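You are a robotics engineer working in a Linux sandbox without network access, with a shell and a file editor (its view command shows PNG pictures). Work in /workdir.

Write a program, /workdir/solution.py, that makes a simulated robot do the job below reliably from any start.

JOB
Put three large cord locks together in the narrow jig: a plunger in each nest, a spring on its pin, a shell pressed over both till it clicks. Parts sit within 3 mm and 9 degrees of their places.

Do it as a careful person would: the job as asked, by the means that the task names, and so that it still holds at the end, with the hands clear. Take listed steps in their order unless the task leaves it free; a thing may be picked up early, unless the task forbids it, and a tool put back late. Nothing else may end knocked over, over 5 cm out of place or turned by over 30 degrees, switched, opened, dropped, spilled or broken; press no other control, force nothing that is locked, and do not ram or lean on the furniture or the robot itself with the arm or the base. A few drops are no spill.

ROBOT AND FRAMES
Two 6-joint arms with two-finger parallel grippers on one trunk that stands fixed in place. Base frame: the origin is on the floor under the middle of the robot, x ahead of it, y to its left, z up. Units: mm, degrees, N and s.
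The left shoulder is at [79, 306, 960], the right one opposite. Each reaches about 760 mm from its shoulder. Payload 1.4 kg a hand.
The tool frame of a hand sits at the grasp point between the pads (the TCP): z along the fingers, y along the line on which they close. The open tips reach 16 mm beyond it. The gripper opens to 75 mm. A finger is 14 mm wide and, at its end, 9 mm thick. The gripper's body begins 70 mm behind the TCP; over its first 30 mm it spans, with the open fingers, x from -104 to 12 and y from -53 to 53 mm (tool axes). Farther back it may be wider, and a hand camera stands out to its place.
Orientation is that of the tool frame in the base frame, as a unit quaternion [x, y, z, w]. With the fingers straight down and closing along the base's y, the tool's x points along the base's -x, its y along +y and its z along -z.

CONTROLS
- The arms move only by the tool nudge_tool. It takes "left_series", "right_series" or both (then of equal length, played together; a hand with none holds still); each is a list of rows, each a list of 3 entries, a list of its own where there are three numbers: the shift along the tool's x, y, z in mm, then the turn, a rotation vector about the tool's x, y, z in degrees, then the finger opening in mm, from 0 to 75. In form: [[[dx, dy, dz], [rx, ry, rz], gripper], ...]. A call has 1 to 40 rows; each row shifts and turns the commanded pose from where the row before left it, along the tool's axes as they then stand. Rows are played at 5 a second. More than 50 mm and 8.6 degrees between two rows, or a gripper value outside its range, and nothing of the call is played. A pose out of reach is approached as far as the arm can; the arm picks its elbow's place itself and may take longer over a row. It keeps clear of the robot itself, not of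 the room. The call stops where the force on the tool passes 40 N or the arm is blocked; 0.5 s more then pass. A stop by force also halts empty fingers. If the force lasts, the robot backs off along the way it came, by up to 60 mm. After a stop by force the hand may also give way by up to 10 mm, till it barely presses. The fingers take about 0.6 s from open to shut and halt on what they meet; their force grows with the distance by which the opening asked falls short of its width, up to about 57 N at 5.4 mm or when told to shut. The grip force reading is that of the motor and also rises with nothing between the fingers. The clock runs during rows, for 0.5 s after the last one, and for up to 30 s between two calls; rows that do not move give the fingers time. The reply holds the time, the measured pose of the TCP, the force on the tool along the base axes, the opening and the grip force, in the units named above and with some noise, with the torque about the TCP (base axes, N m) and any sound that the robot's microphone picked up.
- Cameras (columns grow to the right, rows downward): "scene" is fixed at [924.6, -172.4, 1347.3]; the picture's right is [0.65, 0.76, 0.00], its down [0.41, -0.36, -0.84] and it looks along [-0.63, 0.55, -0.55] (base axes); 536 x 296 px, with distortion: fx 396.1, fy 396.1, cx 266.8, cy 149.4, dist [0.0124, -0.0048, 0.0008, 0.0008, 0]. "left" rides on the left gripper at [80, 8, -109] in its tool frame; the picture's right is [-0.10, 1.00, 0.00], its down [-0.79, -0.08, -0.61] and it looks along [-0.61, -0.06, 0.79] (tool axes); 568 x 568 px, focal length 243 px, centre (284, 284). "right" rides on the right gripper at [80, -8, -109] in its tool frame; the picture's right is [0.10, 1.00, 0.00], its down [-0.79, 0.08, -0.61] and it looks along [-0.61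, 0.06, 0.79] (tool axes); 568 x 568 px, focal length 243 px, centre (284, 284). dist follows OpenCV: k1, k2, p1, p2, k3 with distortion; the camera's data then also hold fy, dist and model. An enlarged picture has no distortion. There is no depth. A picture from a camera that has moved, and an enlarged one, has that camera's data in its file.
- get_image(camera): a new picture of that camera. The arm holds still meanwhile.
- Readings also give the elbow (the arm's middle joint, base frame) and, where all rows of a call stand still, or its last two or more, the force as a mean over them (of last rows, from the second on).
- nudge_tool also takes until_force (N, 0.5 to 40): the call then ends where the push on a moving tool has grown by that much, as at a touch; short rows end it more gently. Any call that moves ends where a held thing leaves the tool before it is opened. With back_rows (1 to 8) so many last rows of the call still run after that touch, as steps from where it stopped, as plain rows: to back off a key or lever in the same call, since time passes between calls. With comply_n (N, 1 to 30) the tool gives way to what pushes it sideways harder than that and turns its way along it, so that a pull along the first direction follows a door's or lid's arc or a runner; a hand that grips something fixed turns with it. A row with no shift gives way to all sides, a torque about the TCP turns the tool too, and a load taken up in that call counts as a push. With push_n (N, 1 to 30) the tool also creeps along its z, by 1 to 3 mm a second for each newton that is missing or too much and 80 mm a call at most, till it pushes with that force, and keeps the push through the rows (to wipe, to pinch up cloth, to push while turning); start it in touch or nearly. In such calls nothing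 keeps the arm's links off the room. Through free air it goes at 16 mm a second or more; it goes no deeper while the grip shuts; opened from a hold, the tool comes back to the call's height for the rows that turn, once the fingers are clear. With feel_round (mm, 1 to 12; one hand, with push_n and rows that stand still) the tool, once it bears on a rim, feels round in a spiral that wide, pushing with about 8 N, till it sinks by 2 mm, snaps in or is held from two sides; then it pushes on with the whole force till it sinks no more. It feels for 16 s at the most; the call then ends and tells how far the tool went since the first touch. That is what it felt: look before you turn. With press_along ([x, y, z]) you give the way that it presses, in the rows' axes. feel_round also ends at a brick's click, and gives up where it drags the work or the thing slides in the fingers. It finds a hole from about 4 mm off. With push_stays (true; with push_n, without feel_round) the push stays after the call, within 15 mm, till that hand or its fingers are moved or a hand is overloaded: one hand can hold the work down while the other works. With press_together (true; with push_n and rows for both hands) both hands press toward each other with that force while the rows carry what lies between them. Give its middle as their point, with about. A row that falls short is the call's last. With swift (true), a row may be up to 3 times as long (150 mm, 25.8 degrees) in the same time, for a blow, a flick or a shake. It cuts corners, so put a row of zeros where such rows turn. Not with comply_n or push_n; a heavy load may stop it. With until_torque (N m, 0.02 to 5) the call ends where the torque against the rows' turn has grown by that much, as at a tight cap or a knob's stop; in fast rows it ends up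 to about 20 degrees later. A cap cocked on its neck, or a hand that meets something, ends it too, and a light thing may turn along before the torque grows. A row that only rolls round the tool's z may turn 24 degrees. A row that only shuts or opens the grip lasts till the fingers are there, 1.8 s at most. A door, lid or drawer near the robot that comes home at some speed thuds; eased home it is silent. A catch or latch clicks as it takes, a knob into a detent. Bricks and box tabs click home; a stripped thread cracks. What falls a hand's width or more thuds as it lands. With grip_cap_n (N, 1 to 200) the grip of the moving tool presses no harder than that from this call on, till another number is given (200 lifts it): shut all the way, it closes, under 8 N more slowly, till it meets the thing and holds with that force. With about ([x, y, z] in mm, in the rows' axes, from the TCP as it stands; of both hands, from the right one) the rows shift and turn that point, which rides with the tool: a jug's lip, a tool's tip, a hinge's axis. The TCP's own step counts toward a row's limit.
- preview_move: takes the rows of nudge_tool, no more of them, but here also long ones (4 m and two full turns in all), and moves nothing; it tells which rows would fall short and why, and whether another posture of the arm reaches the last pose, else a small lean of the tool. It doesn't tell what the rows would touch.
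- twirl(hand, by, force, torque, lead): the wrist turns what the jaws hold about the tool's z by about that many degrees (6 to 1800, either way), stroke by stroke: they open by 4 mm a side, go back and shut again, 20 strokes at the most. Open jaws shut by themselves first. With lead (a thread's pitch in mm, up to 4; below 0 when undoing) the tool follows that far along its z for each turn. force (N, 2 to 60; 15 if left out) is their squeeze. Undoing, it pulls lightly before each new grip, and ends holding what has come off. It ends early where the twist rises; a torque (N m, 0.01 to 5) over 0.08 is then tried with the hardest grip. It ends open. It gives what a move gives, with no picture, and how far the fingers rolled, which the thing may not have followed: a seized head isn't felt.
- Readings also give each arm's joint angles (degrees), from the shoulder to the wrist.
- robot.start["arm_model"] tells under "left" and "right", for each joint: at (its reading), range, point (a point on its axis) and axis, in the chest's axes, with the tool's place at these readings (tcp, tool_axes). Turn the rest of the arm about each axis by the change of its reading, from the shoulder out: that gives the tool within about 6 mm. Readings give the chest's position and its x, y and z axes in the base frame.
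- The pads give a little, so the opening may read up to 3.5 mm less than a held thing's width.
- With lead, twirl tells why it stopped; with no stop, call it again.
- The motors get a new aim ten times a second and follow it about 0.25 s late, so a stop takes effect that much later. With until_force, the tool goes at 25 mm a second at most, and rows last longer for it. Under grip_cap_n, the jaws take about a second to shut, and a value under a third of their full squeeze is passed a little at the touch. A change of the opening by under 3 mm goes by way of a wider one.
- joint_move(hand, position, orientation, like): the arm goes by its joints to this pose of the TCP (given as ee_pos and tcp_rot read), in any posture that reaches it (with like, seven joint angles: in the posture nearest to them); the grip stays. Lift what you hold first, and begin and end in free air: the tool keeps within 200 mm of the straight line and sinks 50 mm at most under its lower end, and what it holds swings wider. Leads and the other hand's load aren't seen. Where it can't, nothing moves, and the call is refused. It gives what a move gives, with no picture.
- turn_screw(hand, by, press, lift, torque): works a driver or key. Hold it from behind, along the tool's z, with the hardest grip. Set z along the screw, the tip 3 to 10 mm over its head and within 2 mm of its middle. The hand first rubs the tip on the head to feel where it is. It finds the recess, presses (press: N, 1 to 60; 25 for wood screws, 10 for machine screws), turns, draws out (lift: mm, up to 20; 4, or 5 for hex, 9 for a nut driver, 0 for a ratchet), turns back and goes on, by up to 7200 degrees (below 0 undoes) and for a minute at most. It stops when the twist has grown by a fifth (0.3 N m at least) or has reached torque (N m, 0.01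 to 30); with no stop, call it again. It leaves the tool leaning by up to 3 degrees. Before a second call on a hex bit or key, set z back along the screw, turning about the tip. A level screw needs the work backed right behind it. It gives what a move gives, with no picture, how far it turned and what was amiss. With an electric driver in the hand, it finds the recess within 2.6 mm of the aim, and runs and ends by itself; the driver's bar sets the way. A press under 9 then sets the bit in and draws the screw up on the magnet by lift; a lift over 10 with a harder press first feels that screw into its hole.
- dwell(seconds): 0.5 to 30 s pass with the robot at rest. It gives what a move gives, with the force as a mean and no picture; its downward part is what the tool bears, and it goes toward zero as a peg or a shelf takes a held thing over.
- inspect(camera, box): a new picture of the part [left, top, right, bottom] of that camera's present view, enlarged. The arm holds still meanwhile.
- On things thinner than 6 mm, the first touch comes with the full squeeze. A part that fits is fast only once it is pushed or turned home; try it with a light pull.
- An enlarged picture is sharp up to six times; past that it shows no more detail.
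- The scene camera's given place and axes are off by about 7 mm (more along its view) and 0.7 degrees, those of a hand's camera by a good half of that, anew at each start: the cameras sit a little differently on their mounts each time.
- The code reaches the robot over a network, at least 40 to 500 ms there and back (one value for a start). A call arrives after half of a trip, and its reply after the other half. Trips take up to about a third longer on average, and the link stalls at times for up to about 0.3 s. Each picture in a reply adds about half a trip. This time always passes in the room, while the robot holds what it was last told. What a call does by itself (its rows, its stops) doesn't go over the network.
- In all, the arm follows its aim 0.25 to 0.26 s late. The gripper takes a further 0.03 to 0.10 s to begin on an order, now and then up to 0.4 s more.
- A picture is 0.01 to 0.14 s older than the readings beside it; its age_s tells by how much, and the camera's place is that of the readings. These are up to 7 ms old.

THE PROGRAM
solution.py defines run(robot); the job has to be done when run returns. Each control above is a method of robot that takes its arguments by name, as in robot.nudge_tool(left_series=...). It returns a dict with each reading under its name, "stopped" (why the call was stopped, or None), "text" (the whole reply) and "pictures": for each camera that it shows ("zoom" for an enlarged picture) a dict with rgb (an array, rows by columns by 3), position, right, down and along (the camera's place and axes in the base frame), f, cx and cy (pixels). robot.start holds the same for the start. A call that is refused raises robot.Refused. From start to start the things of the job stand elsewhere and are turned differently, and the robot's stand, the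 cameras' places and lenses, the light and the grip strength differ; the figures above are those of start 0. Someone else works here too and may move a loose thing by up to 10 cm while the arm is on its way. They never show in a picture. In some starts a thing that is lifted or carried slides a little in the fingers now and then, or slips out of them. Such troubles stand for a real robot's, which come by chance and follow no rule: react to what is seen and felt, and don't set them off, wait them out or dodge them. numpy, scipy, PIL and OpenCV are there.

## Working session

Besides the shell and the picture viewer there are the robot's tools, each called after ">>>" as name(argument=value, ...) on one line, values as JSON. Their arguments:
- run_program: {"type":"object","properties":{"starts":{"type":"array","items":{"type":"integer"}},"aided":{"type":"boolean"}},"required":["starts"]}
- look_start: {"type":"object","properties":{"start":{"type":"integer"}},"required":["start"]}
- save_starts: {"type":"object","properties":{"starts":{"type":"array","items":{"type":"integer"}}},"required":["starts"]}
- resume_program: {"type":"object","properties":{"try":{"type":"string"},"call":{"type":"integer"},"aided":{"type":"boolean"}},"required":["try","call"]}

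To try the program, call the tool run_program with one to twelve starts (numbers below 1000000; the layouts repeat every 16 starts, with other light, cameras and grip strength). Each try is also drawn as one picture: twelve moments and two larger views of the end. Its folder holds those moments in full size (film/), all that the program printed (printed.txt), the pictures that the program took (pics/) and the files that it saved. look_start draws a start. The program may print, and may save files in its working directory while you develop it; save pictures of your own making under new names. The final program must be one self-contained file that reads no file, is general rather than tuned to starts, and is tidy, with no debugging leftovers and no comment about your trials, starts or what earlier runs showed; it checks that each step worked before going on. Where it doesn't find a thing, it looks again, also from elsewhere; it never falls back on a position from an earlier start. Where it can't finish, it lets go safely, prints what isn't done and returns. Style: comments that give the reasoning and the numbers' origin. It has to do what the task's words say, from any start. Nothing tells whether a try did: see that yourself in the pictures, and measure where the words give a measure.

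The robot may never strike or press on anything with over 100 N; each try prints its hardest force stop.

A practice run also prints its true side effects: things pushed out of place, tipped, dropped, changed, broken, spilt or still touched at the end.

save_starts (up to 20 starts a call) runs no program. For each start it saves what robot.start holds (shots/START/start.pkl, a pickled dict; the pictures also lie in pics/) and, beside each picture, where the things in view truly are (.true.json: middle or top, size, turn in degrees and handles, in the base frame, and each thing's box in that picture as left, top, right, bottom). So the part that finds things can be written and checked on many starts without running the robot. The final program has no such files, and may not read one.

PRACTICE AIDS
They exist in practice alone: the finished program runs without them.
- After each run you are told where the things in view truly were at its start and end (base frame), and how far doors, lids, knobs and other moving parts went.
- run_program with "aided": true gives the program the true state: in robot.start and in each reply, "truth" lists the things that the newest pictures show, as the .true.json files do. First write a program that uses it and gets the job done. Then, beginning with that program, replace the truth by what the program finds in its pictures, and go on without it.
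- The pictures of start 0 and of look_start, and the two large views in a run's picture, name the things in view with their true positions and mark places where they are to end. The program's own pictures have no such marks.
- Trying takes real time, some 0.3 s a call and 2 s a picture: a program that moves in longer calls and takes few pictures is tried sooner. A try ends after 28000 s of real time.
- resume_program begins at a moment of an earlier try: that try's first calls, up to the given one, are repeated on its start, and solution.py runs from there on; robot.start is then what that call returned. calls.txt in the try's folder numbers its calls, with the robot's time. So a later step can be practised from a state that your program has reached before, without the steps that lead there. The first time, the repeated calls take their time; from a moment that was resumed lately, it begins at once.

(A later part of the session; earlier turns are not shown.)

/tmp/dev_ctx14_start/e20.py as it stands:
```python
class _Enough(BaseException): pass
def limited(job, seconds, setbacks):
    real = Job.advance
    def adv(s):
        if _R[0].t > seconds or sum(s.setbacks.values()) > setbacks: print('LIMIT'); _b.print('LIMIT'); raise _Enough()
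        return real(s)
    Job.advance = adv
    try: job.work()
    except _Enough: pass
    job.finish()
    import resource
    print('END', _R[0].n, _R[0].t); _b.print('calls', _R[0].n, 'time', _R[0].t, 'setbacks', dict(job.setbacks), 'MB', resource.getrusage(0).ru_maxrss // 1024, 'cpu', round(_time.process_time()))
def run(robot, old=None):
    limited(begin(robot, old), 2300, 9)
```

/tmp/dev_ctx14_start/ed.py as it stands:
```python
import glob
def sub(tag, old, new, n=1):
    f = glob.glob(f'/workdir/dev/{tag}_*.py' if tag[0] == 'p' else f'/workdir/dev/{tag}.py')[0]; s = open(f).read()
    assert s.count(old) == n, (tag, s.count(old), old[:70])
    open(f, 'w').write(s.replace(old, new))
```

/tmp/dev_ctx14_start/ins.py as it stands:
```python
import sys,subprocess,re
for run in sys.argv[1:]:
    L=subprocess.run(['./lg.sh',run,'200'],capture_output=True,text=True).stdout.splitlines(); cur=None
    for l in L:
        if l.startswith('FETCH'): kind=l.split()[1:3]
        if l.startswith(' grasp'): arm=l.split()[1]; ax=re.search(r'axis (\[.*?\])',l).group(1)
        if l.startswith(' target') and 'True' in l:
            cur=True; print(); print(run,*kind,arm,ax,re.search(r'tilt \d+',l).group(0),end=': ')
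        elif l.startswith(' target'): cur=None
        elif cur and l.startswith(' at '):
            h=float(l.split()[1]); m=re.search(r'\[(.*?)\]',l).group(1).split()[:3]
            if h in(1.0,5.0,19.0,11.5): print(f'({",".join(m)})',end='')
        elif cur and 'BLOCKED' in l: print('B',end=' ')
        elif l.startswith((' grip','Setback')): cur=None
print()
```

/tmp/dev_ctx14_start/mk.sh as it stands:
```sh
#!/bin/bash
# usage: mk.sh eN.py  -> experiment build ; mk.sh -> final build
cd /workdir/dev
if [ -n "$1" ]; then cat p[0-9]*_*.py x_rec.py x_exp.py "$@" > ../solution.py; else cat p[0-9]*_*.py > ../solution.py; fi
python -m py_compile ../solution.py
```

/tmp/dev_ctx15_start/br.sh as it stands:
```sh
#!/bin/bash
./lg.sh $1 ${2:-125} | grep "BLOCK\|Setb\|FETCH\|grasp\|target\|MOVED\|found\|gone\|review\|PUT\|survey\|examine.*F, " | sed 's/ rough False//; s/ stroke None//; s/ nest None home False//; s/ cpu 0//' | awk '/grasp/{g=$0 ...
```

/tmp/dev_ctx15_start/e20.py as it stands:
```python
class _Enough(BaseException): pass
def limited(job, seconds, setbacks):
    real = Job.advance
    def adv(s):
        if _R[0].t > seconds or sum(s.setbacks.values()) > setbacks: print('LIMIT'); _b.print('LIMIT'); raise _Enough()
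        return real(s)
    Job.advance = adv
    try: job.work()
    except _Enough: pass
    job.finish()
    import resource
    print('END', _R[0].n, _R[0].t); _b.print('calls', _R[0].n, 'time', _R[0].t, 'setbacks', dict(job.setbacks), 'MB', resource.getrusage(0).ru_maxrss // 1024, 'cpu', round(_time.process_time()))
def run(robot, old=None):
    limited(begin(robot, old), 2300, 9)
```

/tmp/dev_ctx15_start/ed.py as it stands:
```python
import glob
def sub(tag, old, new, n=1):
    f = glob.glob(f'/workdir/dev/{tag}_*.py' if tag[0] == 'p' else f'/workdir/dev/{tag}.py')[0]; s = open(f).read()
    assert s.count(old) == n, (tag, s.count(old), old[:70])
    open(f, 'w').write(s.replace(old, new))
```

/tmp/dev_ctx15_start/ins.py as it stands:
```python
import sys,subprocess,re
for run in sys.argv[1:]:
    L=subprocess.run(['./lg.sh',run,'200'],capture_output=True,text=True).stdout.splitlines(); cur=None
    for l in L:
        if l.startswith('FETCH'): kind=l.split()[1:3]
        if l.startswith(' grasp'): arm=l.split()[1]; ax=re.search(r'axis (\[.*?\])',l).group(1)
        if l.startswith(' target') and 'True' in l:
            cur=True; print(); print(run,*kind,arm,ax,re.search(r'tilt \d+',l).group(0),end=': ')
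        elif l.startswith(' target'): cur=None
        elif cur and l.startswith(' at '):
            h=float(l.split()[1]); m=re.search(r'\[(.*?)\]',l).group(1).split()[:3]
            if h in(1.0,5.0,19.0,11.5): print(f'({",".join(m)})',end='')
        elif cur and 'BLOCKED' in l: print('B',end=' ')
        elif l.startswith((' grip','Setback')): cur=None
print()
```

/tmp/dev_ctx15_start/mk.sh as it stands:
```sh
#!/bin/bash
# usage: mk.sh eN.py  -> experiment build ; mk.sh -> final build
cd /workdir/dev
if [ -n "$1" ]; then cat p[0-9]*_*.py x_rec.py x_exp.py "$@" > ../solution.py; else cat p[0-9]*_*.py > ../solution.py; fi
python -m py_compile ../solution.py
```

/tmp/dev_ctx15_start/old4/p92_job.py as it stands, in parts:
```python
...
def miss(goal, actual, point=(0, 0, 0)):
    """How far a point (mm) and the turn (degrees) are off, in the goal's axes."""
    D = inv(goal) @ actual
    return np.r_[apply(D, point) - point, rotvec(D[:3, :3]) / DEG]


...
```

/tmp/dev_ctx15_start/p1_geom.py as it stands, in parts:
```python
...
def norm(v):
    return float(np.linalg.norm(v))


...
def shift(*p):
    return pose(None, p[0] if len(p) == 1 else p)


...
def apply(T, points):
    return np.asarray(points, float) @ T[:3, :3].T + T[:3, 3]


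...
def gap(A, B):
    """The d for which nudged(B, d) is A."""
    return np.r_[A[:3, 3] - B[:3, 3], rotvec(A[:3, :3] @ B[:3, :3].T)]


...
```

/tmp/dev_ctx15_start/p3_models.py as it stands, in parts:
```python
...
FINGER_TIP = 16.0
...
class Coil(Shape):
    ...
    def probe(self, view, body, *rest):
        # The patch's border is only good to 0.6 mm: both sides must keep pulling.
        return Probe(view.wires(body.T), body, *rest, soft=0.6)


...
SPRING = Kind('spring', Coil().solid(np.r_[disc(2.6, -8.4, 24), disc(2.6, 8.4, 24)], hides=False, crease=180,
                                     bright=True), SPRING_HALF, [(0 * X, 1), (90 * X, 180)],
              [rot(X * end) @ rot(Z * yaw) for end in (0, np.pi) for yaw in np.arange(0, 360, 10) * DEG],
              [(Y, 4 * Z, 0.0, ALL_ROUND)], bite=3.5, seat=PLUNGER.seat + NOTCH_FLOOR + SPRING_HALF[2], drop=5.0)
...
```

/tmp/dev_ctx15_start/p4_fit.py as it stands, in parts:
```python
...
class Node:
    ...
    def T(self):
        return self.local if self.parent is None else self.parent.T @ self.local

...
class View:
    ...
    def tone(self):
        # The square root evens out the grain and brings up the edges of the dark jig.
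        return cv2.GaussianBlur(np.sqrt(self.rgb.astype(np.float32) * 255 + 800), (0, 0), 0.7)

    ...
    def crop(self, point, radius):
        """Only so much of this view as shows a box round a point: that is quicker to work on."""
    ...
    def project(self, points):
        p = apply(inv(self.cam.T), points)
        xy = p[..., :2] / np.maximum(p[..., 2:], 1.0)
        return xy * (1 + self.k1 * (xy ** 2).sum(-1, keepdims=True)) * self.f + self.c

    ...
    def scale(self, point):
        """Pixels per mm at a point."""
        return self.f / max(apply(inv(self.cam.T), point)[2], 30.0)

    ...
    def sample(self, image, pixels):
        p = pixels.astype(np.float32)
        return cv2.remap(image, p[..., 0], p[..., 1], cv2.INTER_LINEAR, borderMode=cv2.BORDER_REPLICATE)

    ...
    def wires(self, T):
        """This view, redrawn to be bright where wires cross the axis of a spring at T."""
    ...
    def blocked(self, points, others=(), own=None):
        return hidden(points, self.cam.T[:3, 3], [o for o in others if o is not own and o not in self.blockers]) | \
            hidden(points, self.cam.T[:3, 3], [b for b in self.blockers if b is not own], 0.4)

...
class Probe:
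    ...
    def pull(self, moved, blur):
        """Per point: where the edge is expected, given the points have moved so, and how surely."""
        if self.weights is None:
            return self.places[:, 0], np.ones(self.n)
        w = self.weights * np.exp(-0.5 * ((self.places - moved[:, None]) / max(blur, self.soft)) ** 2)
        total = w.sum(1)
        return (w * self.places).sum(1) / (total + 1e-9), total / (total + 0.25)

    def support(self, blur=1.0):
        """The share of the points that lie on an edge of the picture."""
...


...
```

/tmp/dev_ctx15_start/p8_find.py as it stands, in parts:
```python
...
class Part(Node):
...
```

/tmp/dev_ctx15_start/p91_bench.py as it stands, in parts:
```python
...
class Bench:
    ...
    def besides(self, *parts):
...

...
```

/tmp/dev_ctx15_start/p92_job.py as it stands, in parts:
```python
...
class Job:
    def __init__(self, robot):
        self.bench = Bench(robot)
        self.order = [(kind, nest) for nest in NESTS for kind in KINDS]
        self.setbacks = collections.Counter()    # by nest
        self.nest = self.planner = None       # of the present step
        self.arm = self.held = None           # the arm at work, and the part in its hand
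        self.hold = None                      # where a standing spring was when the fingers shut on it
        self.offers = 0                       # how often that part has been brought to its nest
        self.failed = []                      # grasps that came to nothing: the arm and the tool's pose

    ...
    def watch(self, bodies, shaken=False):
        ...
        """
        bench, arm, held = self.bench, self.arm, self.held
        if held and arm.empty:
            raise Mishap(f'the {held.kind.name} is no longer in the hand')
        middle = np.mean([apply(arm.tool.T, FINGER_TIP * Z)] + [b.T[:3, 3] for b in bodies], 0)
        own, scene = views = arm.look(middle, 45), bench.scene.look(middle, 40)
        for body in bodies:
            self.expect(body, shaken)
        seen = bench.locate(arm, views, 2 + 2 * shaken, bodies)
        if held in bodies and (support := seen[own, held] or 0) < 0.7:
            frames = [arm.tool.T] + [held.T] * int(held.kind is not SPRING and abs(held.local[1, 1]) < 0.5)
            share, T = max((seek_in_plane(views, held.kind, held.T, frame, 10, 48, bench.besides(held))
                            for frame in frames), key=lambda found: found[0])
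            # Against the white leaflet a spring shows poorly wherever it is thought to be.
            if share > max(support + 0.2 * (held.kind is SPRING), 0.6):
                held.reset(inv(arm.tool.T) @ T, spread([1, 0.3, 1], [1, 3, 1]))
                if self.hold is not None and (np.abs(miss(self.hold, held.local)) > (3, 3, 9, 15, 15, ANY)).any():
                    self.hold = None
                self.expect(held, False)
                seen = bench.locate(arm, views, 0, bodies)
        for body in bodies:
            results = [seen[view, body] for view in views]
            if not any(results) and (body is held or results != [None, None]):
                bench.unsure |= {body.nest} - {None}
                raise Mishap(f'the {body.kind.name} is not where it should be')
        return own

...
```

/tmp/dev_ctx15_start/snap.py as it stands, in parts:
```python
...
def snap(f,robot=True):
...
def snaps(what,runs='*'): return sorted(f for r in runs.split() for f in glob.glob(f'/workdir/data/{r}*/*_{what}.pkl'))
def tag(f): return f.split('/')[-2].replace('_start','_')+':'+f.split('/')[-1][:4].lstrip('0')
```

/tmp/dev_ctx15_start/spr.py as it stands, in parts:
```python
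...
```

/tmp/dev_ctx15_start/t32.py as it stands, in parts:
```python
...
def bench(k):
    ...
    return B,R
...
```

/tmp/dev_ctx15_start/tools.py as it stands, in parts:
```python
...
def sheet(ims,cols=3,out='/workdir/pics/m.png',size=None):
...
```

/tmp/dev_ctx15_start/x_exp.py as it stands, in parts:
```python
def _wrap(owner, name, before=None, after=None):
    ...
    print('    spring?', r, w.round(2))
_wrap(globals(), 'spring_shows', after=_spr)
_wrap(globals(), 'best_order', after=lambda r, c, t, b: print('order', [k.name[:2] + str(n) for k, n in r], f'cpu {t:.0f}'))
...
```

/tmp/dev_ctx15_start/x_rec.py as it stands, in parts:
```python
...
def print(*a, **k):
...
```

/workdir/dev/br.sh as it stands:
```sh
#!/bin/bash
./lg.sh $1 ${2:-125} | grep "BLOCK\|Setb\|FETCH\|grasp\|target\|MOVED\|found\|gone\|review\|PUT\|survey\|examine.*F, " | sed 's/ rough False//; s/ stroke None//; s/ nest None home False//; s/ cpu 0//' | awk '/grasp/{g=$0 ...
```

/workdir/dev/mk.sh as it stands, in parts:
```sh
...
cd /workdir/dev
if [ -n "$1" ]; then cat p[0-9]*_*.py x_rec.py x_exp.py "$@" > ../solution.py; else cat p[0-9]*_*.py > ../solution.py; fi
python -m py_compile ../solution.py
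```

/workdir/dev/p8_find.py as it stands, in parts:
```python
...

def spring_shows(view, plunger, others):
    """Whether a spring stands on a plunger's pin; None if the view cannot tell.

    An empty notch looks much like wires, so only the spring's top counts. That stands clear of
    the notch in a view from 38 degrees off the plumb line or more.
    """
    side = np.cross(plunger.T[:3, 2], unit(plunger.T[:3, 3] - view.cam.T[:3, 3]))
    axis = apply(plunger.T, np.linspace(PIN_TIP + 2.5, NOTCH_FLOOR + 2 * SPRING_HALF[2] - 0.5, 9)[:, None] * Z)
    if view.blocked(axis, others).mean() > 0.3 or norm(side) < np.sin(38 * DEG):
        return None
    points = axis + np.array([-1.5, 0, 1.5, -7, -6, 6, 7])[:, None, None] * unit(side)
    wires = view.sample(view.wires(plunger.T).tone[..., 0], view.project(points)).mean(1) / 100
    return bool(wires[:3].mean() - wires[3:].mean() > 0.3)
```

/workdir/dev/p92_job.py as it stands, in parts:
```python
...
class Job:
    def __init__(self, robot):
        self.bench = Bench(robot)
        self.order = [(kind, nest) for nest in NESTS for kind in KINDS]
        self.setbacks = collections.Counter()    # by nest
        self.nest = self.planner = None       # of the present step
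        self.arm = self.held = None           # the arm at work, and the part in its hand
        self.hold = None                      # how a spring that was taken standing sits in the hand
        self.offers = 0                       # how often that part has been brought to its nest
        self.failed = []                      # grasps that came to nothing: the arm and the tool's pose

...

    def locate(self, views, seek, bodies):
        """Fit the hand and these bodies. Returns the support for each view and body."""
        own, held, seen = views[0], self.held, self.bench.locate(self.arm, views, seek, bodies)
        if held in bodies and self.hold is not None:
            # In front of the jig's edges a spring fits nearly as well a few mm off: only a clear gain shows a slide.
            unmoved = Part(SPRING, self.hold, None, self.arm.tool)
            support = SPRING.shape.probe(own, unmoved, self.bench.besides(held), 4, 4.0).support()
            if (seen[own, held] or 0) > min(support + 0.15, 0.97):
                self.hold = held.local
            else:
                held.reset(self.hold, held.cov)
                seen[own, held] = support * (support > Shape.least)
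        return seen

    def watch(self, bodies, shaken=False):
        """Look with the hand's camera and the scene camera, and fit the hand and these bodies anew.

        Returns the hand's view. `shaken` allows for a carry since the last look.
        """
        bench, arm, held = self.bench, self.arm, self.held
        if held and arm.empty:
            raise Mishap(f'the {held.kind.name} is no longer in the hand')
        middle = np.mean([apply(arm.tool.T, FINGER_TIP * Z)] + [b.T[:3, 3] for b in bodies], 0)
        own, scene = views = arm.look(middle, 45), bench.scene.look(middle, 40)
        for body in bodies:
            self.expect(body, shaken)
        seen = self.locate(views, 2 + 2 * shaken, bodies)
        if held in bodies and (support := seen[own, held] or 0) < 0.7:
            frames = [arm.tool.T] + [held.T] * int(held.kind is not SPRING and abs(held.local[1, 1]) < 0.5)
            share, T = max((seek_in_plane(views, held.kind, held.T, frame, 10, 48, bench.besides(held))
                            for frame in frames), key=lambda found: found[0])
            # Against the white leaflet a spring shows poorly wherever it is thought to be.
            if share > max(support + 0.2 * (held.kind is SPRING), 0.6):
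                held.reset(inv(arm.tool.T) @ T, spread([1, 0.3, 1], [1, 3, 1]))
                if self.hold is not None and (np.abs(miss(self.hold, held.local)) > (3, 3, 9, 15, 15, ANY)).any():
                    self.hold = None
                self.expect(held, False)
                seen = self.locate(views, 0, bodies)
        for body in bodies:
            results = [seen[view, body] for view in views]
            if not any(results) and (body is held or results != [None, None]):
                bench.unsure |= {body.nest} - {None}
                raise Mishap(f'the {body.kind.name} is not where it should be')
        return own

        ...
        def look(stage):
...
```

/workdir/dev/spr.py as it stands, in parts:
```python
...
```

```bash
cd /workdir/dev; cat > w4.py <<'EOF'
from snap import *
ims=[]
for t in sys.argv[2:]:
    run,n=t.split(':'); f=glob.glob(f'/workdir/data/{run}/{int(n):04d}_watch.pkl')[0]
    job,a,k=snap(f); held=job.held; arm=job.arm; H=job.hold@shift(0,0,float(sys.argv[1]))
    middle = np.mean([apply(arm.tool.T, FINGER_TIP * Z)] + [b.T[:3, 3] for b in a[0]], 0)
    own=arm.look(middle,45); t=Part(SPRING,H,None,arm.tool)
    c=own.project(t.T[:3,3]).astype(int); r=int(17*own.scale(t.T[:3,3])); crop=(c[0]-r,c[1]-r,c[0]+r,c[1]+r)
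    p=SPRING.shape.probe(own,t,job.bench.besides(held),4,4.0)
    w=copy.copy(own.wires(t.T)); w.rgb=(w.tone*2.5).clip(0,255).astype(np.uint8)
    a_=cv2.resize(own.rgb[crop[1]:crop[3],crop[0]:crop[2]],(320,320),interpolation=cv2.INTER_CUBIC)
    b_=cv2.resize(w.rgb[crop[1]:crop[3],crop[0]:crop[2]],(320,320),interpolation=cv2.INTER_CUBIC)
    s=p.pull(np.zeros(p.n),1.0)[1]
    for (u,v),kk in zip(p.uv,s): cv2.circle(b_,(int((u-crop[0]+.5)*160/r),int((v-crop[1]+.5)*160/r)),2,(255,200,0) if kk>.5 else (255,0,0),-1)
    cv2.putText(a_,f'{n} {p.support():.2f}',(4,22),0,.7,(255,0,255),2)
    ims+=[a_,b_]
sheet(ims,4)
EOF
python w4.py 2.8 037_start34:260 037_start34:264 037_start34:267 037_start34:274 037_start34:278 037_start34:284
```

```text
(no output)
```

View /workdir/pics/m.png

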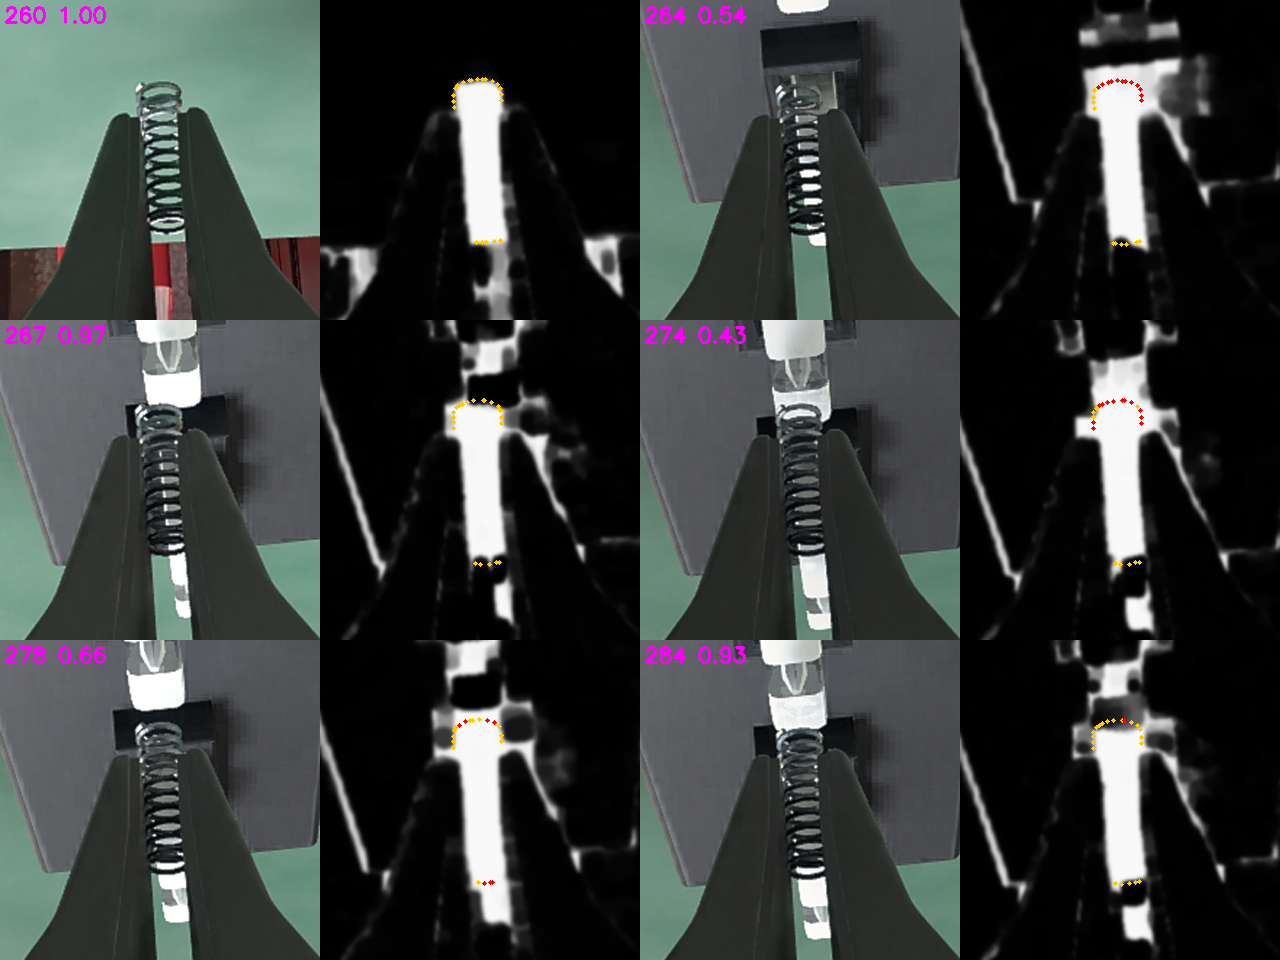

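```bash
cd /workdir/dev; cat > w5.py <<'EOF'
from snap import *
H0=None
for f in snaps('watch',sys.argv[1]):
    job,a,k=snap(f,False)
    if job.held is None or job.held.kind is not SPRING or job.held not in a[0] or job.hold is None: continue
    if H0 is None or not np.allclose(H0,job.hold):
        job,a,k=snap(f); H0=job.hold; job.watch(*a,**k); H=job.held.local
    job,a,k=snap(f); held=job.held; arm=job.arm
    middle = np.mean([apply(arm.tool.T, FINGER_TIP * Z)] + [b.T[:3, 3] for b in a[0]], 0)
    own=arm.look(middle,45); out=[]
    for sh in ([0.6,0.6,0.92],[0.4,0.4,0.95]):
      for dz in (-4,-3,-2,-1,0,1,2,3,4):
        T=arm.tool.T@H@shift(0,0,dz); p=apply(T,SPRING.shape.corners*sh); p=p[~own.blocked(p)]
        v=own.sample(own.wires(T).tone[...,0],own.project(p)[None])[0]
        out.append(f'{v.min():3.0f}' if len(v) else ' --')
      out.append('|')
    print(tag(f),*out,len(v),flush=True)
EOF
export OMP_NUM_THREADS=1; (timeout 560 python w5.py "037_start34 036_start39" > /tmp/w3a.txt 2>&1 &) ; timeout 560 python w5.py "035_start41 037_start33" > /tmp/w3b.txt 2>&1; sleep 8; cat /tmp/w3b.txt /tmp/w3a.txt
```

```text
035_41:92   0   0   1  79  91  55   0   0   0 |   0   0   5  94  99  74   1   0   0 | 48
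035_41:96   1   1   3  79  92  22   0   0   0 |   1   2   8  90  95  41   0   0   0 | 48
035_41:99  46  48  52  91  94  26   0   0   0 |  50  49  68  94  99  45   0   0   0 | 48
035_41:102  57  94  97  96  90  26   1   0   0 |  88  98  98  98  98  48   1   0   0 | 48
035_41:106  25  30  49  80  90  27   1   0   0 |  91  85  85  92  98  45   1   0   0 | 48
035_41:112  40  74  81  78  92  25   1   0   0 |  66  74  78  91  99  42   1   1   0 | 48
037_33:102   1   1   6  90  96  60   4   1   0 |   1   1  20  97  97  80   5   2   0 | 48
037_33:106  12  15  32  93  98  79  59  58  40 |  28  27  58  97  98  95  76  76  56 | 48
037_33:109   1   3  25  79  94  40  36  35   4 |  36  45  84  99  99  68  43  37  10 | 48
037_33:112   0   1  17  74  97  62  10   6   3 |   2   7  62  99  99  85  20  10   6 | 48
037_33:117   0   0  13  72  96  71  13  10   3 |   1   5  56  99 100  90  23  14   7 | 48
037_33:124   0   0   5  64  96  75  21   8   1 |   0   0  29  97  99  89  45  28   4 | 48
037_33:131   0   1   8  92  97  69  52  20   1 |   0   1  26  99  99  84  56  31   6 | 48
037_33:140   0   0   8  74  94  47  19  11   1 |   0   1  32  95  98  74  35  13   5 | 48
037_33:145   0   1  12  74  97  59  15  12   1 |   0   1  37  99  99  83  19  15   2 | 48
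037_33:152   0   0  16  74  97  55  10   5   3 |   1   4  58  99 100  81  13   7   4 | 48
037_33:155   1   1  22  74  97  54   8   6   0 |   7  17  76  99 100  81  10   7   0 | 48
037_33:162   0   1  26  78  97  64  12   9   2 |   3  10  72  99 100  87  17  11   5 | 48
037_33:170   0   0   8  94  97  70  52  16   1 |   0   1  27  98  99  83  60  26   4 | 48
037_33:175   0   0   6  77  97  66  17  13   0 |   0   0  32  98  99  86  24  18   3 | 48
037_33:182   0   0   4  32  78  83  41  18   2 |   0   1  24  91  95  93  63  44   5 | 48
036_39:105   0   0   0  37  67  11   2   3   2 |   0   0   0  42  55  10   2   2   2 | 40
036_39:109   0   0   0  37  79   2   1   1   1 |   0   0   1  46  73   2   1   1   1 | 40
036_39:112  36  39  67  91  22   2   1   1   1 |  37  40  69  94  17   2   1   1   2 | 40
036_39:116   0   0   1  41  63  21   8   8   4 |   3   4   6  59  57  21   9   9   4 | 40
036_39:327   1   1   1   2  41  94   9   3   0 |   1   1   2   3  58  95  10   3   0 | 38
036_39:331   0   0   0   1  17  85  72  41  30 |   0   0   0   1  28  89  85  64  53 | 38
036_39:334   4   7  16  39  94  70   1   1   0 |   5   8  18  48  95  75   1   1   0 | 38
036_39:338  15  44  53  44  73  80   2   1   1 |  19  44  49  44  81  84   2   1   1 | 38
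037_34:80   0   3  12  90  98  47   0   0   0 |   1   5  19  97  99  66   1   0   0 | 48
037_34:84   1  57  82  85  95  83  52  26   7 |   2  81  96  98  99  91  69  43   7 | 48
037_34:87  76  78  92  89  88  77  13   3   1 |  85  91  96  98  99  89  18   5   1 | 48
037_34:94  88  88  87  83  89  85  37  17  11 |  90  90  91  93  93  90  52  20  11 | 48
037_34:260   1   1   3  76  86  80   2   1   1 |   1   1   4  84  99  81   2   1   1 | 48
037_34:264   1  76  94  88  79   2   1   1   1 |   1  83  93  94  81   2   1   1   1 | 48
037_34:267   0   0   0  36  59  14   2   1   0 |   0   0   0  41  62  13   2   1   0 | 48
037_34:274  93  98  96  92  81   3   1   1   1 |  94  99 100  99  83   3   1   1   1 | 48
037_34:278   0   4  98  91  87  68  57  16  16 |   0   8  99 100  99  99  70  19  19 | 48
037_34:284   7   5   6  14  79   8   1   1   1 |  10   7   8  16  83   7   1   1   4 | 48
```

```bash
cd /workdir/dev; cat > /tmp/e2.py <<'EOF'
from ed import sub
s=open('p92_job.py').read()
a=s.index('    def locate(self, views, seek, bodies):'); b=s.index('    def watch(self, bodies')
open('p92_job.py','w').write(s[:a]+s[b:])
sub('p92', '''        seen = self.locate(views, 2 + 2 * shaken, bodies)
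''', '''        seen = bench.locate(arm, views, 2 + 2 * shaken, bodies)
        if held in bodies and self.hold is not None and (seen[own, held] or 0) < 0.97:
            if (slide := least_slide(own, arm.tool.T @ held.prior)) is not None:
                held.local, seen[own, held] = held.prior @ shift(0, 0, slide), 1.0
''')
sub('p92', "seen = self.locate(views, 0, bodies)", "seen = bench.locate(arm, views, 0, bodies)")
sub('p92', '''# how a spring that was taken standing sits in the hand''', '''# where a standing spring was when the fingers shut on it''')
sub('p8', '''def spring_shows(view, plunger, others):
''', '''def least_slide(view, T):
    """The least slide of a spring along itself that leaves no gap in its wires; None if none does.

    What lies behind it can look like wires too and mislead a fit, but it cannot make a gap.
    """
    bulk = np.concatenate([SPRING.shape.corners * [0.6, 0.6, share] for share in (0.3, 0.92)])
    for slide in sorted(np.arange(-8, 8.1, 0.5), key=abs):
        points = apply(T, bulk + slide * Z)
        pixels = view.project(points[~view.blocked(points)])
        if len(pixels) > len(bulk) / 2 and view.sample(view.wires(T).tone[..., 0], pixels[None]).min() > 40:
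            return slide
    return None


def spring_shows(view, plunger, others):
''')
s=open('x_exp.py').read()
s=s.replace("_wrap(globals(), 'spring_shows'", "_wrap(globals(), 'least_slide', after=lambda r, c, t, v, T: print('    slid', r))\n_wrap(globals(), 'spring_shows'")
open('x_exp.py','w').write(s)
EOF
PYTHONPATH=. python /tmp/e2.py
cat > w3.py <<'EOF'
from snap import *
H0=H=None
for f in snaps('watch',sys.argv[1]):
    job,a,k=snap(f,False)
    if job.held is None or job.held.kind is not SPRING or job.held not in a[0] or job.hold is None: continue
    if H0 is None or not np.allclose(H0,job.hold): H0=H=job.hold
    out=[]
    for dz in (0,-3,3,-6,6):
        job,a,k=snap(f); held=job.held; held.local=H@shift(0,0,dz)
        try: job.watch(*a,**k); m=miss(H0,held.local); out.append(f'{m[2]:5.1f}({norm(m[:2]):.1f})'+('' if job.hold is not None else '!'))
        except Mishap as e: out.append('  MISHAP  ')
        if dz==0: new=held.local
    H=new
    print(tag(f),'S' if len(a)>1 and a[1] else ' ',*out,flush=True)
EOF
export OMP_NUM_THREADS=1; (timeout 560 python w3.py "037_start34 036_start39" > /tmp/w3a.txt 2>&1 &) ; timeout 560 python w3.py "035_start41 037_start33" > /tmp/w3b.txt 2>&1; sleep 3; cat /tmp/w3b.txt /tmp/w3a.txt
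```

```text
035_41:92 S   0.4(0.1)   0.4(0.1)   0.6(0.0)   0.3(0.2)   0.7(0.1)
035_41:96 S   0.3(0.1)   0.2(0.1)   0.4(0.0)   0.1(0.2)   0.6(0.1)
035_41:99     0.3(0.0)  -2.7(0.0)   1.3(0.0)  -3.7(0.0)   1.3(0.0)
035_41:102     0.3(0.0)  -2.7(0.0)   1.3(0.0)  -4.7(0.0)   1.3(0.0)
035_41:106     0.3(0.0)  -1.2(0.0)   1.3(0.0)  -1.2(0.0)   1.3(0.0)
035_41:112     0.3(0.0)  -2.7(0.0)   1.3(0.0)  -5.7(0.0)   1.3(0.0)
037_33:102 S   0.7(0.1)   0.8(0.1)   0.8(0.0)   0.8(0.1)   1.0(0.1)
037_33:106 S   0.7(0.0)  -0.8(0.0)   3.7(0.0)  -0.3(0.0)   4.7(0.0)
037_33:109     0.7(0.0)  -0.8(0.0)   2.2(0.0)  -0.8(0.0)   2.2(0.0)
037_33:112     0.7(0.0)  -0.8(0.0)   1.7(0.0)  -0.8(0.0)   1.7(0.0)
037_33:117     0.7(0.0)  -0.8(0.0)   1.7(0.0)  -0.8(0.0)   1.7(0.0)
037_33:124     0.7(0.0)  -0.3(0.0)   2.2(0.0)  -0.3(0.0)   2.2(0.0)
037_33:131     0.7(0.0)  -0.8(0.0)   3.2(0.0)  -0.8(0.0)   3.2(0.0)
037_33:140     0.7(0.0)  -0.8(0.0)   2.2(0.0)  -0.8(0.0)   2.2(0.0)
037_33:145     0.7(0.0)  -0.8(0.0)   1.7(0.0)  -0.8(0.0)   1.7(0.0)
037_33:152     0.7(0.0)  -0.8(0.0)   1.7(0.0)  -0.8(0.0)   1.7(0.0)
037_33:155     0.7(0.0)  -0.8(0.0)   1.7(0.0)  -0.8(0.0)   1.7(0.0)
037_33:162     0.7(0.0)  -0.8(0.0)   1.7(0.0)  -0.8(0.0)   1.7(0.0)
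037_33:170     0.6(0.1)   0.6(0.0)   2.7(0.0)  -0.3(0.0)   2.7(0.0)
037_33:175     0.6(0.0)  -0.4(0.0)   1.6(0.0)  -0.4(0.0)   1.6(0.0)
037_33:182     0.6(0.0)   0.1(0.0)   2.6(0.0)   0.1(0.0)   2.6(0.0)
036_39:105 S   1.0(0.1)   1.0(0.1)   1.0(0.0)   0.9(0.2)   1.1(0.0)
036_39:109 S   1.0(0.4)   0.9(0.3)   0.7(0.0)  -0.0(0.0)   1.0(0.0)
036_39:112     1.0(0.0)  -1.5(0.0)   1.0(0.0)  -1.5(0.0)   1.0(0.0)
036_39:116     1.0(0.0)   0.5(0.0)   1.5(0.0)   0.5(0.0)   1.5(0.0)
036_39:327 S   0.0(0.0)   0.0(0.0)   1.5(0.0)   0.0(0.0)   1.5(0.0)
036_39:331 S   0.5(0.0)   0.5(0.0)   2.5(0.0)   0.5(0.0)   2.5(0.0)
036_39:334     0.5(0.0)  -0.5(0.0)   1.0(0.0)  -0.5(0.0)   1.0(0.0)
036_39:338     0.5(0.0)  -2.5(0.0)   1.0(0.0)  -3.0(0.0)   1.0(0.0)
037_34:80 S   0.8(0.0)   0.7(0.0)   0.9(0.0)   0.7(0.1)   1.0(0.1)
037_34:84 S  -0.0(0.1)  -0.1(0.1)   3.3(0.0)  -2.2(0.0)   3.3(0.0)
037_34:87    -0.0(0.0)  -3.0(0.0)   2.0(0.0)  -5.5(0.0)   2.0(0.0)
037_34:94    -0.0(0.0)  -3.0(0.0)   2.5(0.0)  -4.0(0.0)   2.5(0.0)
037_34:260 S   2.9(0.1)   2.7(0.3)   3.0(0.0)   2.6(0.4)   3.1(0.1)
037_34:264 S   2.9(0.0)  -0.1(0.0)   2.9(0.0)  -0.1(0.0)   2.9(0.0)
037_34:267     2.5(0.1)   2.5(0.2)   2.6(0.0)   2.4(0.0)   3.4(0.0)
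037_34:274     2.5(0.0)  -0.5(0.0)   3.0(0.0)  -3.5(0.0)   3.0(0.0)
037_34:278     2.5(0.0)   0.5(0.0)   5.0(0.0)   0.5(0.0)   5.0(0.0)
037_34:284     3.3(0.1)   2.5(0.0)   3.4(0.0)   2.5(0.0)   3.5(0.0)
```

```bash
cd /workdir/dev; pkill -f dump.py; ./mk.sh e20.py; python -c "import ast;ast.parse(open('/workdir/solution.py').read())"
```

```text
(no output)
```

>>> run_program(starts=[47,48])

```text
start 47: the program ran to its end; ended at 1237 s after 552 calls; force stops 0; side effects: none; picture: runs/038_start47/film.png
truly, at the start (base frame, mm): large lock plunger middle [424.0, -13.0, 761.0], turned 76.0 degrees; large lock plunger middle [737.0, -159.0, 752.0], turned -121.0 degrees; large lock plunger middle [520.0, -114.0, 761.0], turned -20.0 degrees; large lock shell middle [386.0, 43.0, 754.0], turned 122.0 degrees; large lock shell middle [660.0, -134.0, 754.0], turned -89.0 degrees; large lock shell middle [448.0, 73.0, 754.0], turned -74.0 degrees; buckle socket half middle [241.0, 152.0, 746.0], turned -43.0 degrees; buckle prong half middle [176.0, 85.0, 746.0], turned -53.0 degrees; buckle socket half middle [176.0, 217.0, 746.0], turned -37.0 degrees; lock parts board middle [488.0, -95.0, 756.0], turned -45.0 degrees; leaflet middle [377.0, 483.0, 873.0], turned -45.0 degrees; leaflet middle [719.0, 105.0, 873.0], turned -39.0 degrees
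truly, at the end (base frame, mm): large lock plunger middle [537.0, 50.0, 770.0], turned 135.0 degrees; large lock shell middle [585.0, 2.0, 779.0], turned 135.0 degrees; large lock shell middle [537.0, 50.0, 779.0], turned -45.0 degrees; large lock shell middle [633.0, -46.0, 779.0], turned -45.0 degrees; leaflet middle [377.0, 483.0, 873.0], turned -45.0 degrees; buckle socket half middle [111.0, 282.0, 746.0], turned -40.0 degrees; buckle socket half middle [176.0, 217.0, 746.0], turned -37.0 degrees; buckle socket half middle [241.0, 152.0, 746.0], turned -43.0 degrees
truly, parts that move: first sideboard drawer slides from 0 (shut) to 300 (open) mm: 0 at the start, 0 to 0 on the way, 0 at the end; first sideboard door turns from 0 (shut) to 88 (open) degrees: 0 at the start, 0 to 0 on the way, 0 at the end
[325] Setback: the plunger does not lie where it was seen
[552] All three cord locks are put together.
calls 552 time 1236.7 setbacks {0: 1} MB 277 cpu 569

start 48: the program ran to its end; ended at 886 s after 452 calls; force stops 0; side effects: none; picture: runs/038_start48/film.png
truly, at the start (base frame, mm): large lock plunger middle [222.0, 362.0, 752.0], turned -124.0 degrees; large lock plunger middle [480.0, 336.0, 761.0], turned -63.0 degrees; large lock plunger middle [681.0, 369.0, 752.0], turned 119.0 degrees; large lock shell middle [612.0, 408.0, 754.0], turned -77.0 degrees; large lock shell middle [380.0, 417.0, 754.0], turned 70.0 degrees; large lock shell middle [412.0, 207.0, 754.0], turned 105.0 degrees; buckle prong half middle [115.0, 234.0, 746.0], turned -8.0 degrees; leaflet middle [455.0, 608.0, 873.0], turned -2.0 degrees; buckle socket half middle [113.0, 328.0, 746.0], turned 2.0 degrees; lock parts board middle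 [462.0, 328.0, 756.0], turned 0.0 degrees; leaflet middle [-25.0, 659.0, 873.0], turned 0.0 degrees
truly, at the end (base frame, mm): large lock plunger middle [462.0, 465.0, 770.0], turned -180.0 degrees; large lock plunger middle [394.0, 465.0, 770.0], turned 0.0 degrees; large lock plunger middle [530.0, 465.0, 770.0], turned -180.0 degrees; large lock spring middle [530.0, 465.0, 781.0], turned -170.0 degrees; large lock shell middle [530.0, 465.0, 779.0], turned 0.0 degrees; large lock shell middle [462.0, 465.0, 779.0], turned 0.0 degrees; large lock shell middle [394.0, 465.0, 779.0], turned -179.0 degrees; leaflet middle [455.0, 608.0, 873.0], turned -2.0 degrees; buckle socket half middle [113.0, 328.0, 746.0], turned 2.0 degrees; leaflet middle [-25.0, 659.0, 873.0], turned 0.0 degrees; buckle prong half middle [115.0, 234.0, 746.0], turned -8.0 degrees; lock parts board middle [462.0, 328.0, 756.0], turned 0.0 degrees
truly, parts that move: first sideboard drawer slides from 0 (shut) to 300 (open) mm: 0 at the start, 0 to 0 on the way, 0 at the end; first sideboard door turns from 0 (shut) to 88 (open) degrees: 0 at the start, 0 to 0 on the way, 0 at the end
[452] All three cord locks are put together.
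calls 452 time 885.8 setbacks {} MB 278 cpu 278
```

```bash
cd /workdir/dev; ./br.sh 038_start47; ./br.sh 038_start48; python spr.py | grep 038; python ins.py 038_start47 038_start48
```

```text
survey 11 [585 1 740] board [0 -138 0] leaflet [19.8 170.2 0] cpu 12
review t=10
 found shell [150.3 -43.5 14.1] up [0.1 0 1] doubt 0.0
 found plunger [35.8 -128.9 20.1] up [0 0 1] doubt 0.0
 found shell [-170.2 -112.2 14] up [0.1 0 1] doubt 0.0
 found shell [-147.1 -47.4 14] up [0.1 0 1] doubt 0.0
 found plunger [-104.1 -125.8 20.1] up [0 0 1] doubt 0.0
 found spring [65 -247.5 8.4] up [0 0 1] doubt 0.0
 found spring [121.3 -283.2 8.4] up [0 0 1] doubt 0.0
 found spring [99.4 -95.7 17] up [0 0 1] doubt 0.0
 found spring [264.5 -6.7 2.6] up [0 1 0] doubt 1.1
 found spring [276.7 -193.5 2.6] up [0 1 0] doubt 1.4
FETCH plunger 2 t=132 call 48
 grasp left cost 1.6 (seat 0.8) [36 -128.8 20.4] axis [0 -1 0] tilt 48
 target t=188 final True [68.5 0 29.8] up [0 0 1] tilt 47
FETCH spring 2 t=222 call 89
 grasp left cost 1.6 (seat 0.8) [64.8 -247.7 8.1] axis [0.8 0.6 0] tilt 48
 target t=252 final True [68.5 -0.1 41.3] up [0 0 1] tilt 48
FETCH shell 2 t=283 call 125
 grasp left cost 2.8 (seat 2.4) [-147.2 -47.1 13.8] axis [0 -1 0] tilt 40
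 target t=311 final True [68.5 0 39.1] up [0 0 1] tilt 49
FETCH plunger 1 t=363 call 168
 grasp left cost 0.3 (seat 0.2) [-103.7 -125.8 20.2] axis [0 -1 0] tilt 33
 target t=391 final True [0 0 29.8] up [0 0 1] tilt 32
FETCH spring 1 t=418 call 199
 grasp right cost 1.2 (seat 0.2) [120.9 -282.4 7.9] axis [0.9 0.3 0] tilt 45
 target t=460 final True [0.3 0 41.2] up [0 0 1] tilt 46
FETCH shell 1 t=494 call 240
 grasp left cost 1.3 (seat 1.3) [-169.8 -112.1 14] axis [0 -1 0] tilt 26
 target t=530 final True [-0.2 -0.3 39] up [0 0 1] tilt 33
FETCH plunger 0 t=588 call 285
review t=588
 found plunger [-228.4 110.6 11.5] up [0 0 1] doubt 2.8
 grasp left cost 34.3 (seat 0.0) [-228.4 110.6 11.5] axis [0 1 0] tilt 57 rough True cpu 26
Setback: the plunger does not lie where it was seen
review t=744
 gone spring [276.7 -193.5 2.6] up [0 1 0] doubt 1.4
FETCH plunger 0 t=852 call 364
review t=852
 gone spring [264.5 -6.7 2.6] up [0 1 0] doubt 1.1
 found plunger [223.9 -7.3 11.4] up [0 0 1] doubt 0.0
 grasp right cost 22.9 (seat 0.0) [222.6 -7 11.5] axis [0 1 0] tilt 55 rough True cpu 2
 target t=967 final False [-5 -259 11.4] up [0 0 1] tilt 54
FETCH plunger 0 t=988 call 421
 grasp left cost 0.1 (seat 0.0) [-5.8 -259.8 11.5] axis [0 -1 0] tilt 27
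 target t=1030 final True [-68.5 0 29.8] up [0 0 1] tilt 27
FETCH spring 0 t=1056 call 456
 grasp right cost 5.5 (seat 0.0) [99.4 -96.4 17.1] axis [-1 0.2 0] tilt 42
 target t=1096 final True [-68.8 0 41.1] up [0 0 1] tilt 42
FETCH shell 0 t=1129 call 491
 grasp right cost 7.6 (seat 1.1) [150 -43.7 13.6] axis [1 0 0] tilt 37
 target t=1166 final True [-68.7 0.2 39] up [0 0 1] tilt 37
review t=1207
survey 11 [457 462 740] board [0.9 -137.9 0] leaflet [-8.7 145.3 0] cpu 12
review t=11
 found shell [-48.9 -258.9 14] up [0.1 0 1] doubt 0.0
 found shell [151.9 -57 14] up [0.1 0 1] doubt 0.5
 found shell [-82.5 -48.8 14] up [-0.1 0 1] doubt 0.0
 found plunger [-241 -104.5 11.4] up [0 0 1] doubt 0.0
 found plunger [18.7 -129.2 20] up [0 0 1] doubt 0.0
 found plunger [220.8 -95.5 11.4] up [0 0 1] doubt 0.0
 found spring [53.9 -284.1 8.4] up [0 0 1] doubt 0.0
 found spring [-7.4 -236.9 8.4] up [0 0 1] doubt 0.0
 found spring [-30.1 -57 8.4] up [0 0 1] doubt 0.0
FETCH plunger 0 t=11 call 27
 grasp left cost 1.4 (seat 0.0) [18.9 -129.4 20.4] axis [0 -1 0] tilt 21
 target t=81 final True [-68.5 0 29.8] up [0 0 1] tilt 21
FETCH spring 0 t=107 call 60
 grasp left cost 0.0 (seat 0.0) [53.2 -283.3 8.4] axis [0.9 0.3 0] tilt 18
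 target t=144 final True [-68.6 -0.2 41] up [0 0 1] tilt 18
 BLOCKED
 BLOCKED
FETCH shell 0 t=220 call 120
 grasp left cost 1.2 (seat 1.1) [-49.3 -258.8 14.1] axis [0 -1 0] tilt 21
 target t=250 final True [-68.1 -0.2 38.8] up [0 0 1] tilt 27
FETCH plunger 1 t=318 call 172
 grasp left cost 6.4 (seat 0.0) [-240.7 -104.3 11.6] axis [1 0 0] tilt 6
 target t=354 final True [0 0 29.8] up [0 0 1] tilt 6
FETCH plunger 2 t=396 call 216
 grasp left cost 8.3 (seat 0.1) [220.1 -95.6 11.5] axis [1 0 0] tilt 45
 target t=448 final True [68.5 0 29.8] up [0 0 1] tilt 45
FETCH spring 1 t=512 call 263
 grasp left cost 0.0 (seat 0.0) [-8 -236.5 8.2] axis [0.2 1 0] tilt 18
 target t=549 final True [0.1 0.2 41] up [0 0 1] tilt 18
FETCH spring 2 t=589 call 300
 grasp left cost 0.0 (seat 0.0) [-30.4 -56.8 8] axis [0.9 0.3 0] tilt 21
 target t=636 final True [68.8 -0.2 41.2] up [0 0 1] tilt 21
FETCH shell 1 t=684 call 350
 grasp left cost 3.6 (seat 1.2) [-82.3 -48.9 14] axis [0 1 0] tilt 29
 target t=718 final True [0.4 0 38.8] up [0 0 1] tilt 37
FETCH shell 2 t=767 call 389
 grasp left cost 8.0 (seat 1.3) [151.5 -56.9 14] axis [1 0 0] tilt 28
 target t=802 final True [68.8 0.1 38.9] up [0 0 1] tilt 26
review t=860
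038_start47 tilt 48 ('1.2', '0.2', '-1.1') F 3 -> 1 ON [1.1]
038_start47 tilt 46 ('-0.3', '0.7', '-0.4') F 1 -> 1 ON []
038_start47 tilt 42 ('-0.5', '0.9', '0') F 1 -> 1 ON [-0.9]
038_start48 tilt 18 ('0.4', '-0.4', '4.1') F 1 -> 9 B [0.8]
038_start48 tilt 18 ('0', '-0.5', '4.1') F 0 -> 9 B [0.9]
038_start48 tilt 18 ('0', '-0.3', '0.4') F 1 -> 1 ON []
038_start48 tilt 18 ('0.4', '-0.3', '0.2') F 1 -> 1 ON [-0.8, 1.1, 1.3]
038_start48 tilt 21 ('1.3', '0', '0.9') F 0 -> -0 ON []

038_start47 plunger 2 left [0 -1 0] tilt 47: (1.4,0.2,1.8)
038_start47 spring 2 left [0.8 0.6 0] tilt 48: (1.2,0.2,-1.1)
038_start47 shell 2 left [0 -1 0] tilt 49: (0.1,0.4,0.1)(0.2,0.4,-1)
038_start47 plunger 1 left [0 -1 0] tilt 32: (0,0.2,0.7)
038_start47 spring 1 right [0.9 0.3 0] tilt 46: (-0.3,0.7,-0.4)
038_start47 shell 1 left [0 -1 0] tilt 33: (1.2,0.4,0)(1,0.4,-0.1)
038_start47 plunger 0 left [0 -1 0] tilt 27: (0.2,0.2,0.8)
038_start47 spring 0 right [-1 0.2 0] tilt 42: (-0.5,0.9,0)
038_start47 shell 0 right [1 0 0] tilt 37: (0.3,1.5,1.3)(0.2,0.8,1.1)
038_start48 plunger 0 left [0 -1 0] tilt 21: (0.5,0.1,1.7)
038_start48 spring 0 left [0.9 0.3 0] tilt 18: (0.4,-0.4,4.1)B (0,-0.5,4.1)B (0,-0.3,0.4)
038_start48 shell 0 left [0 -1 0] tilt 27: (-0.5,-0.3,0.7)(0,-0.6,-1.2)
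038_start48 plunger 1 left [1 0 0] tilt 6: (0.3,0.3,1.5)
038_start48 plunger 2 left [1 0 0] tilt 45: (0.2,0.3,0.1)
038_start48 spring 1 left [0.2 1 0] tilt 18: (0.4,-0.3,0.2)
038_start48 spring 2 left [0.9 0.3 0] tilt 21: (1.3,0,0.9)
038_start48 shell 1 left [0 1 0] tilt 37: (1.4,0.6,1.8)(0.5,0.3,-0.2)
038_start48 shell 2 left [1 0 0] tilt 26: (-1.4,-0.1,1)(-0.3,0.5,-0.8)
```

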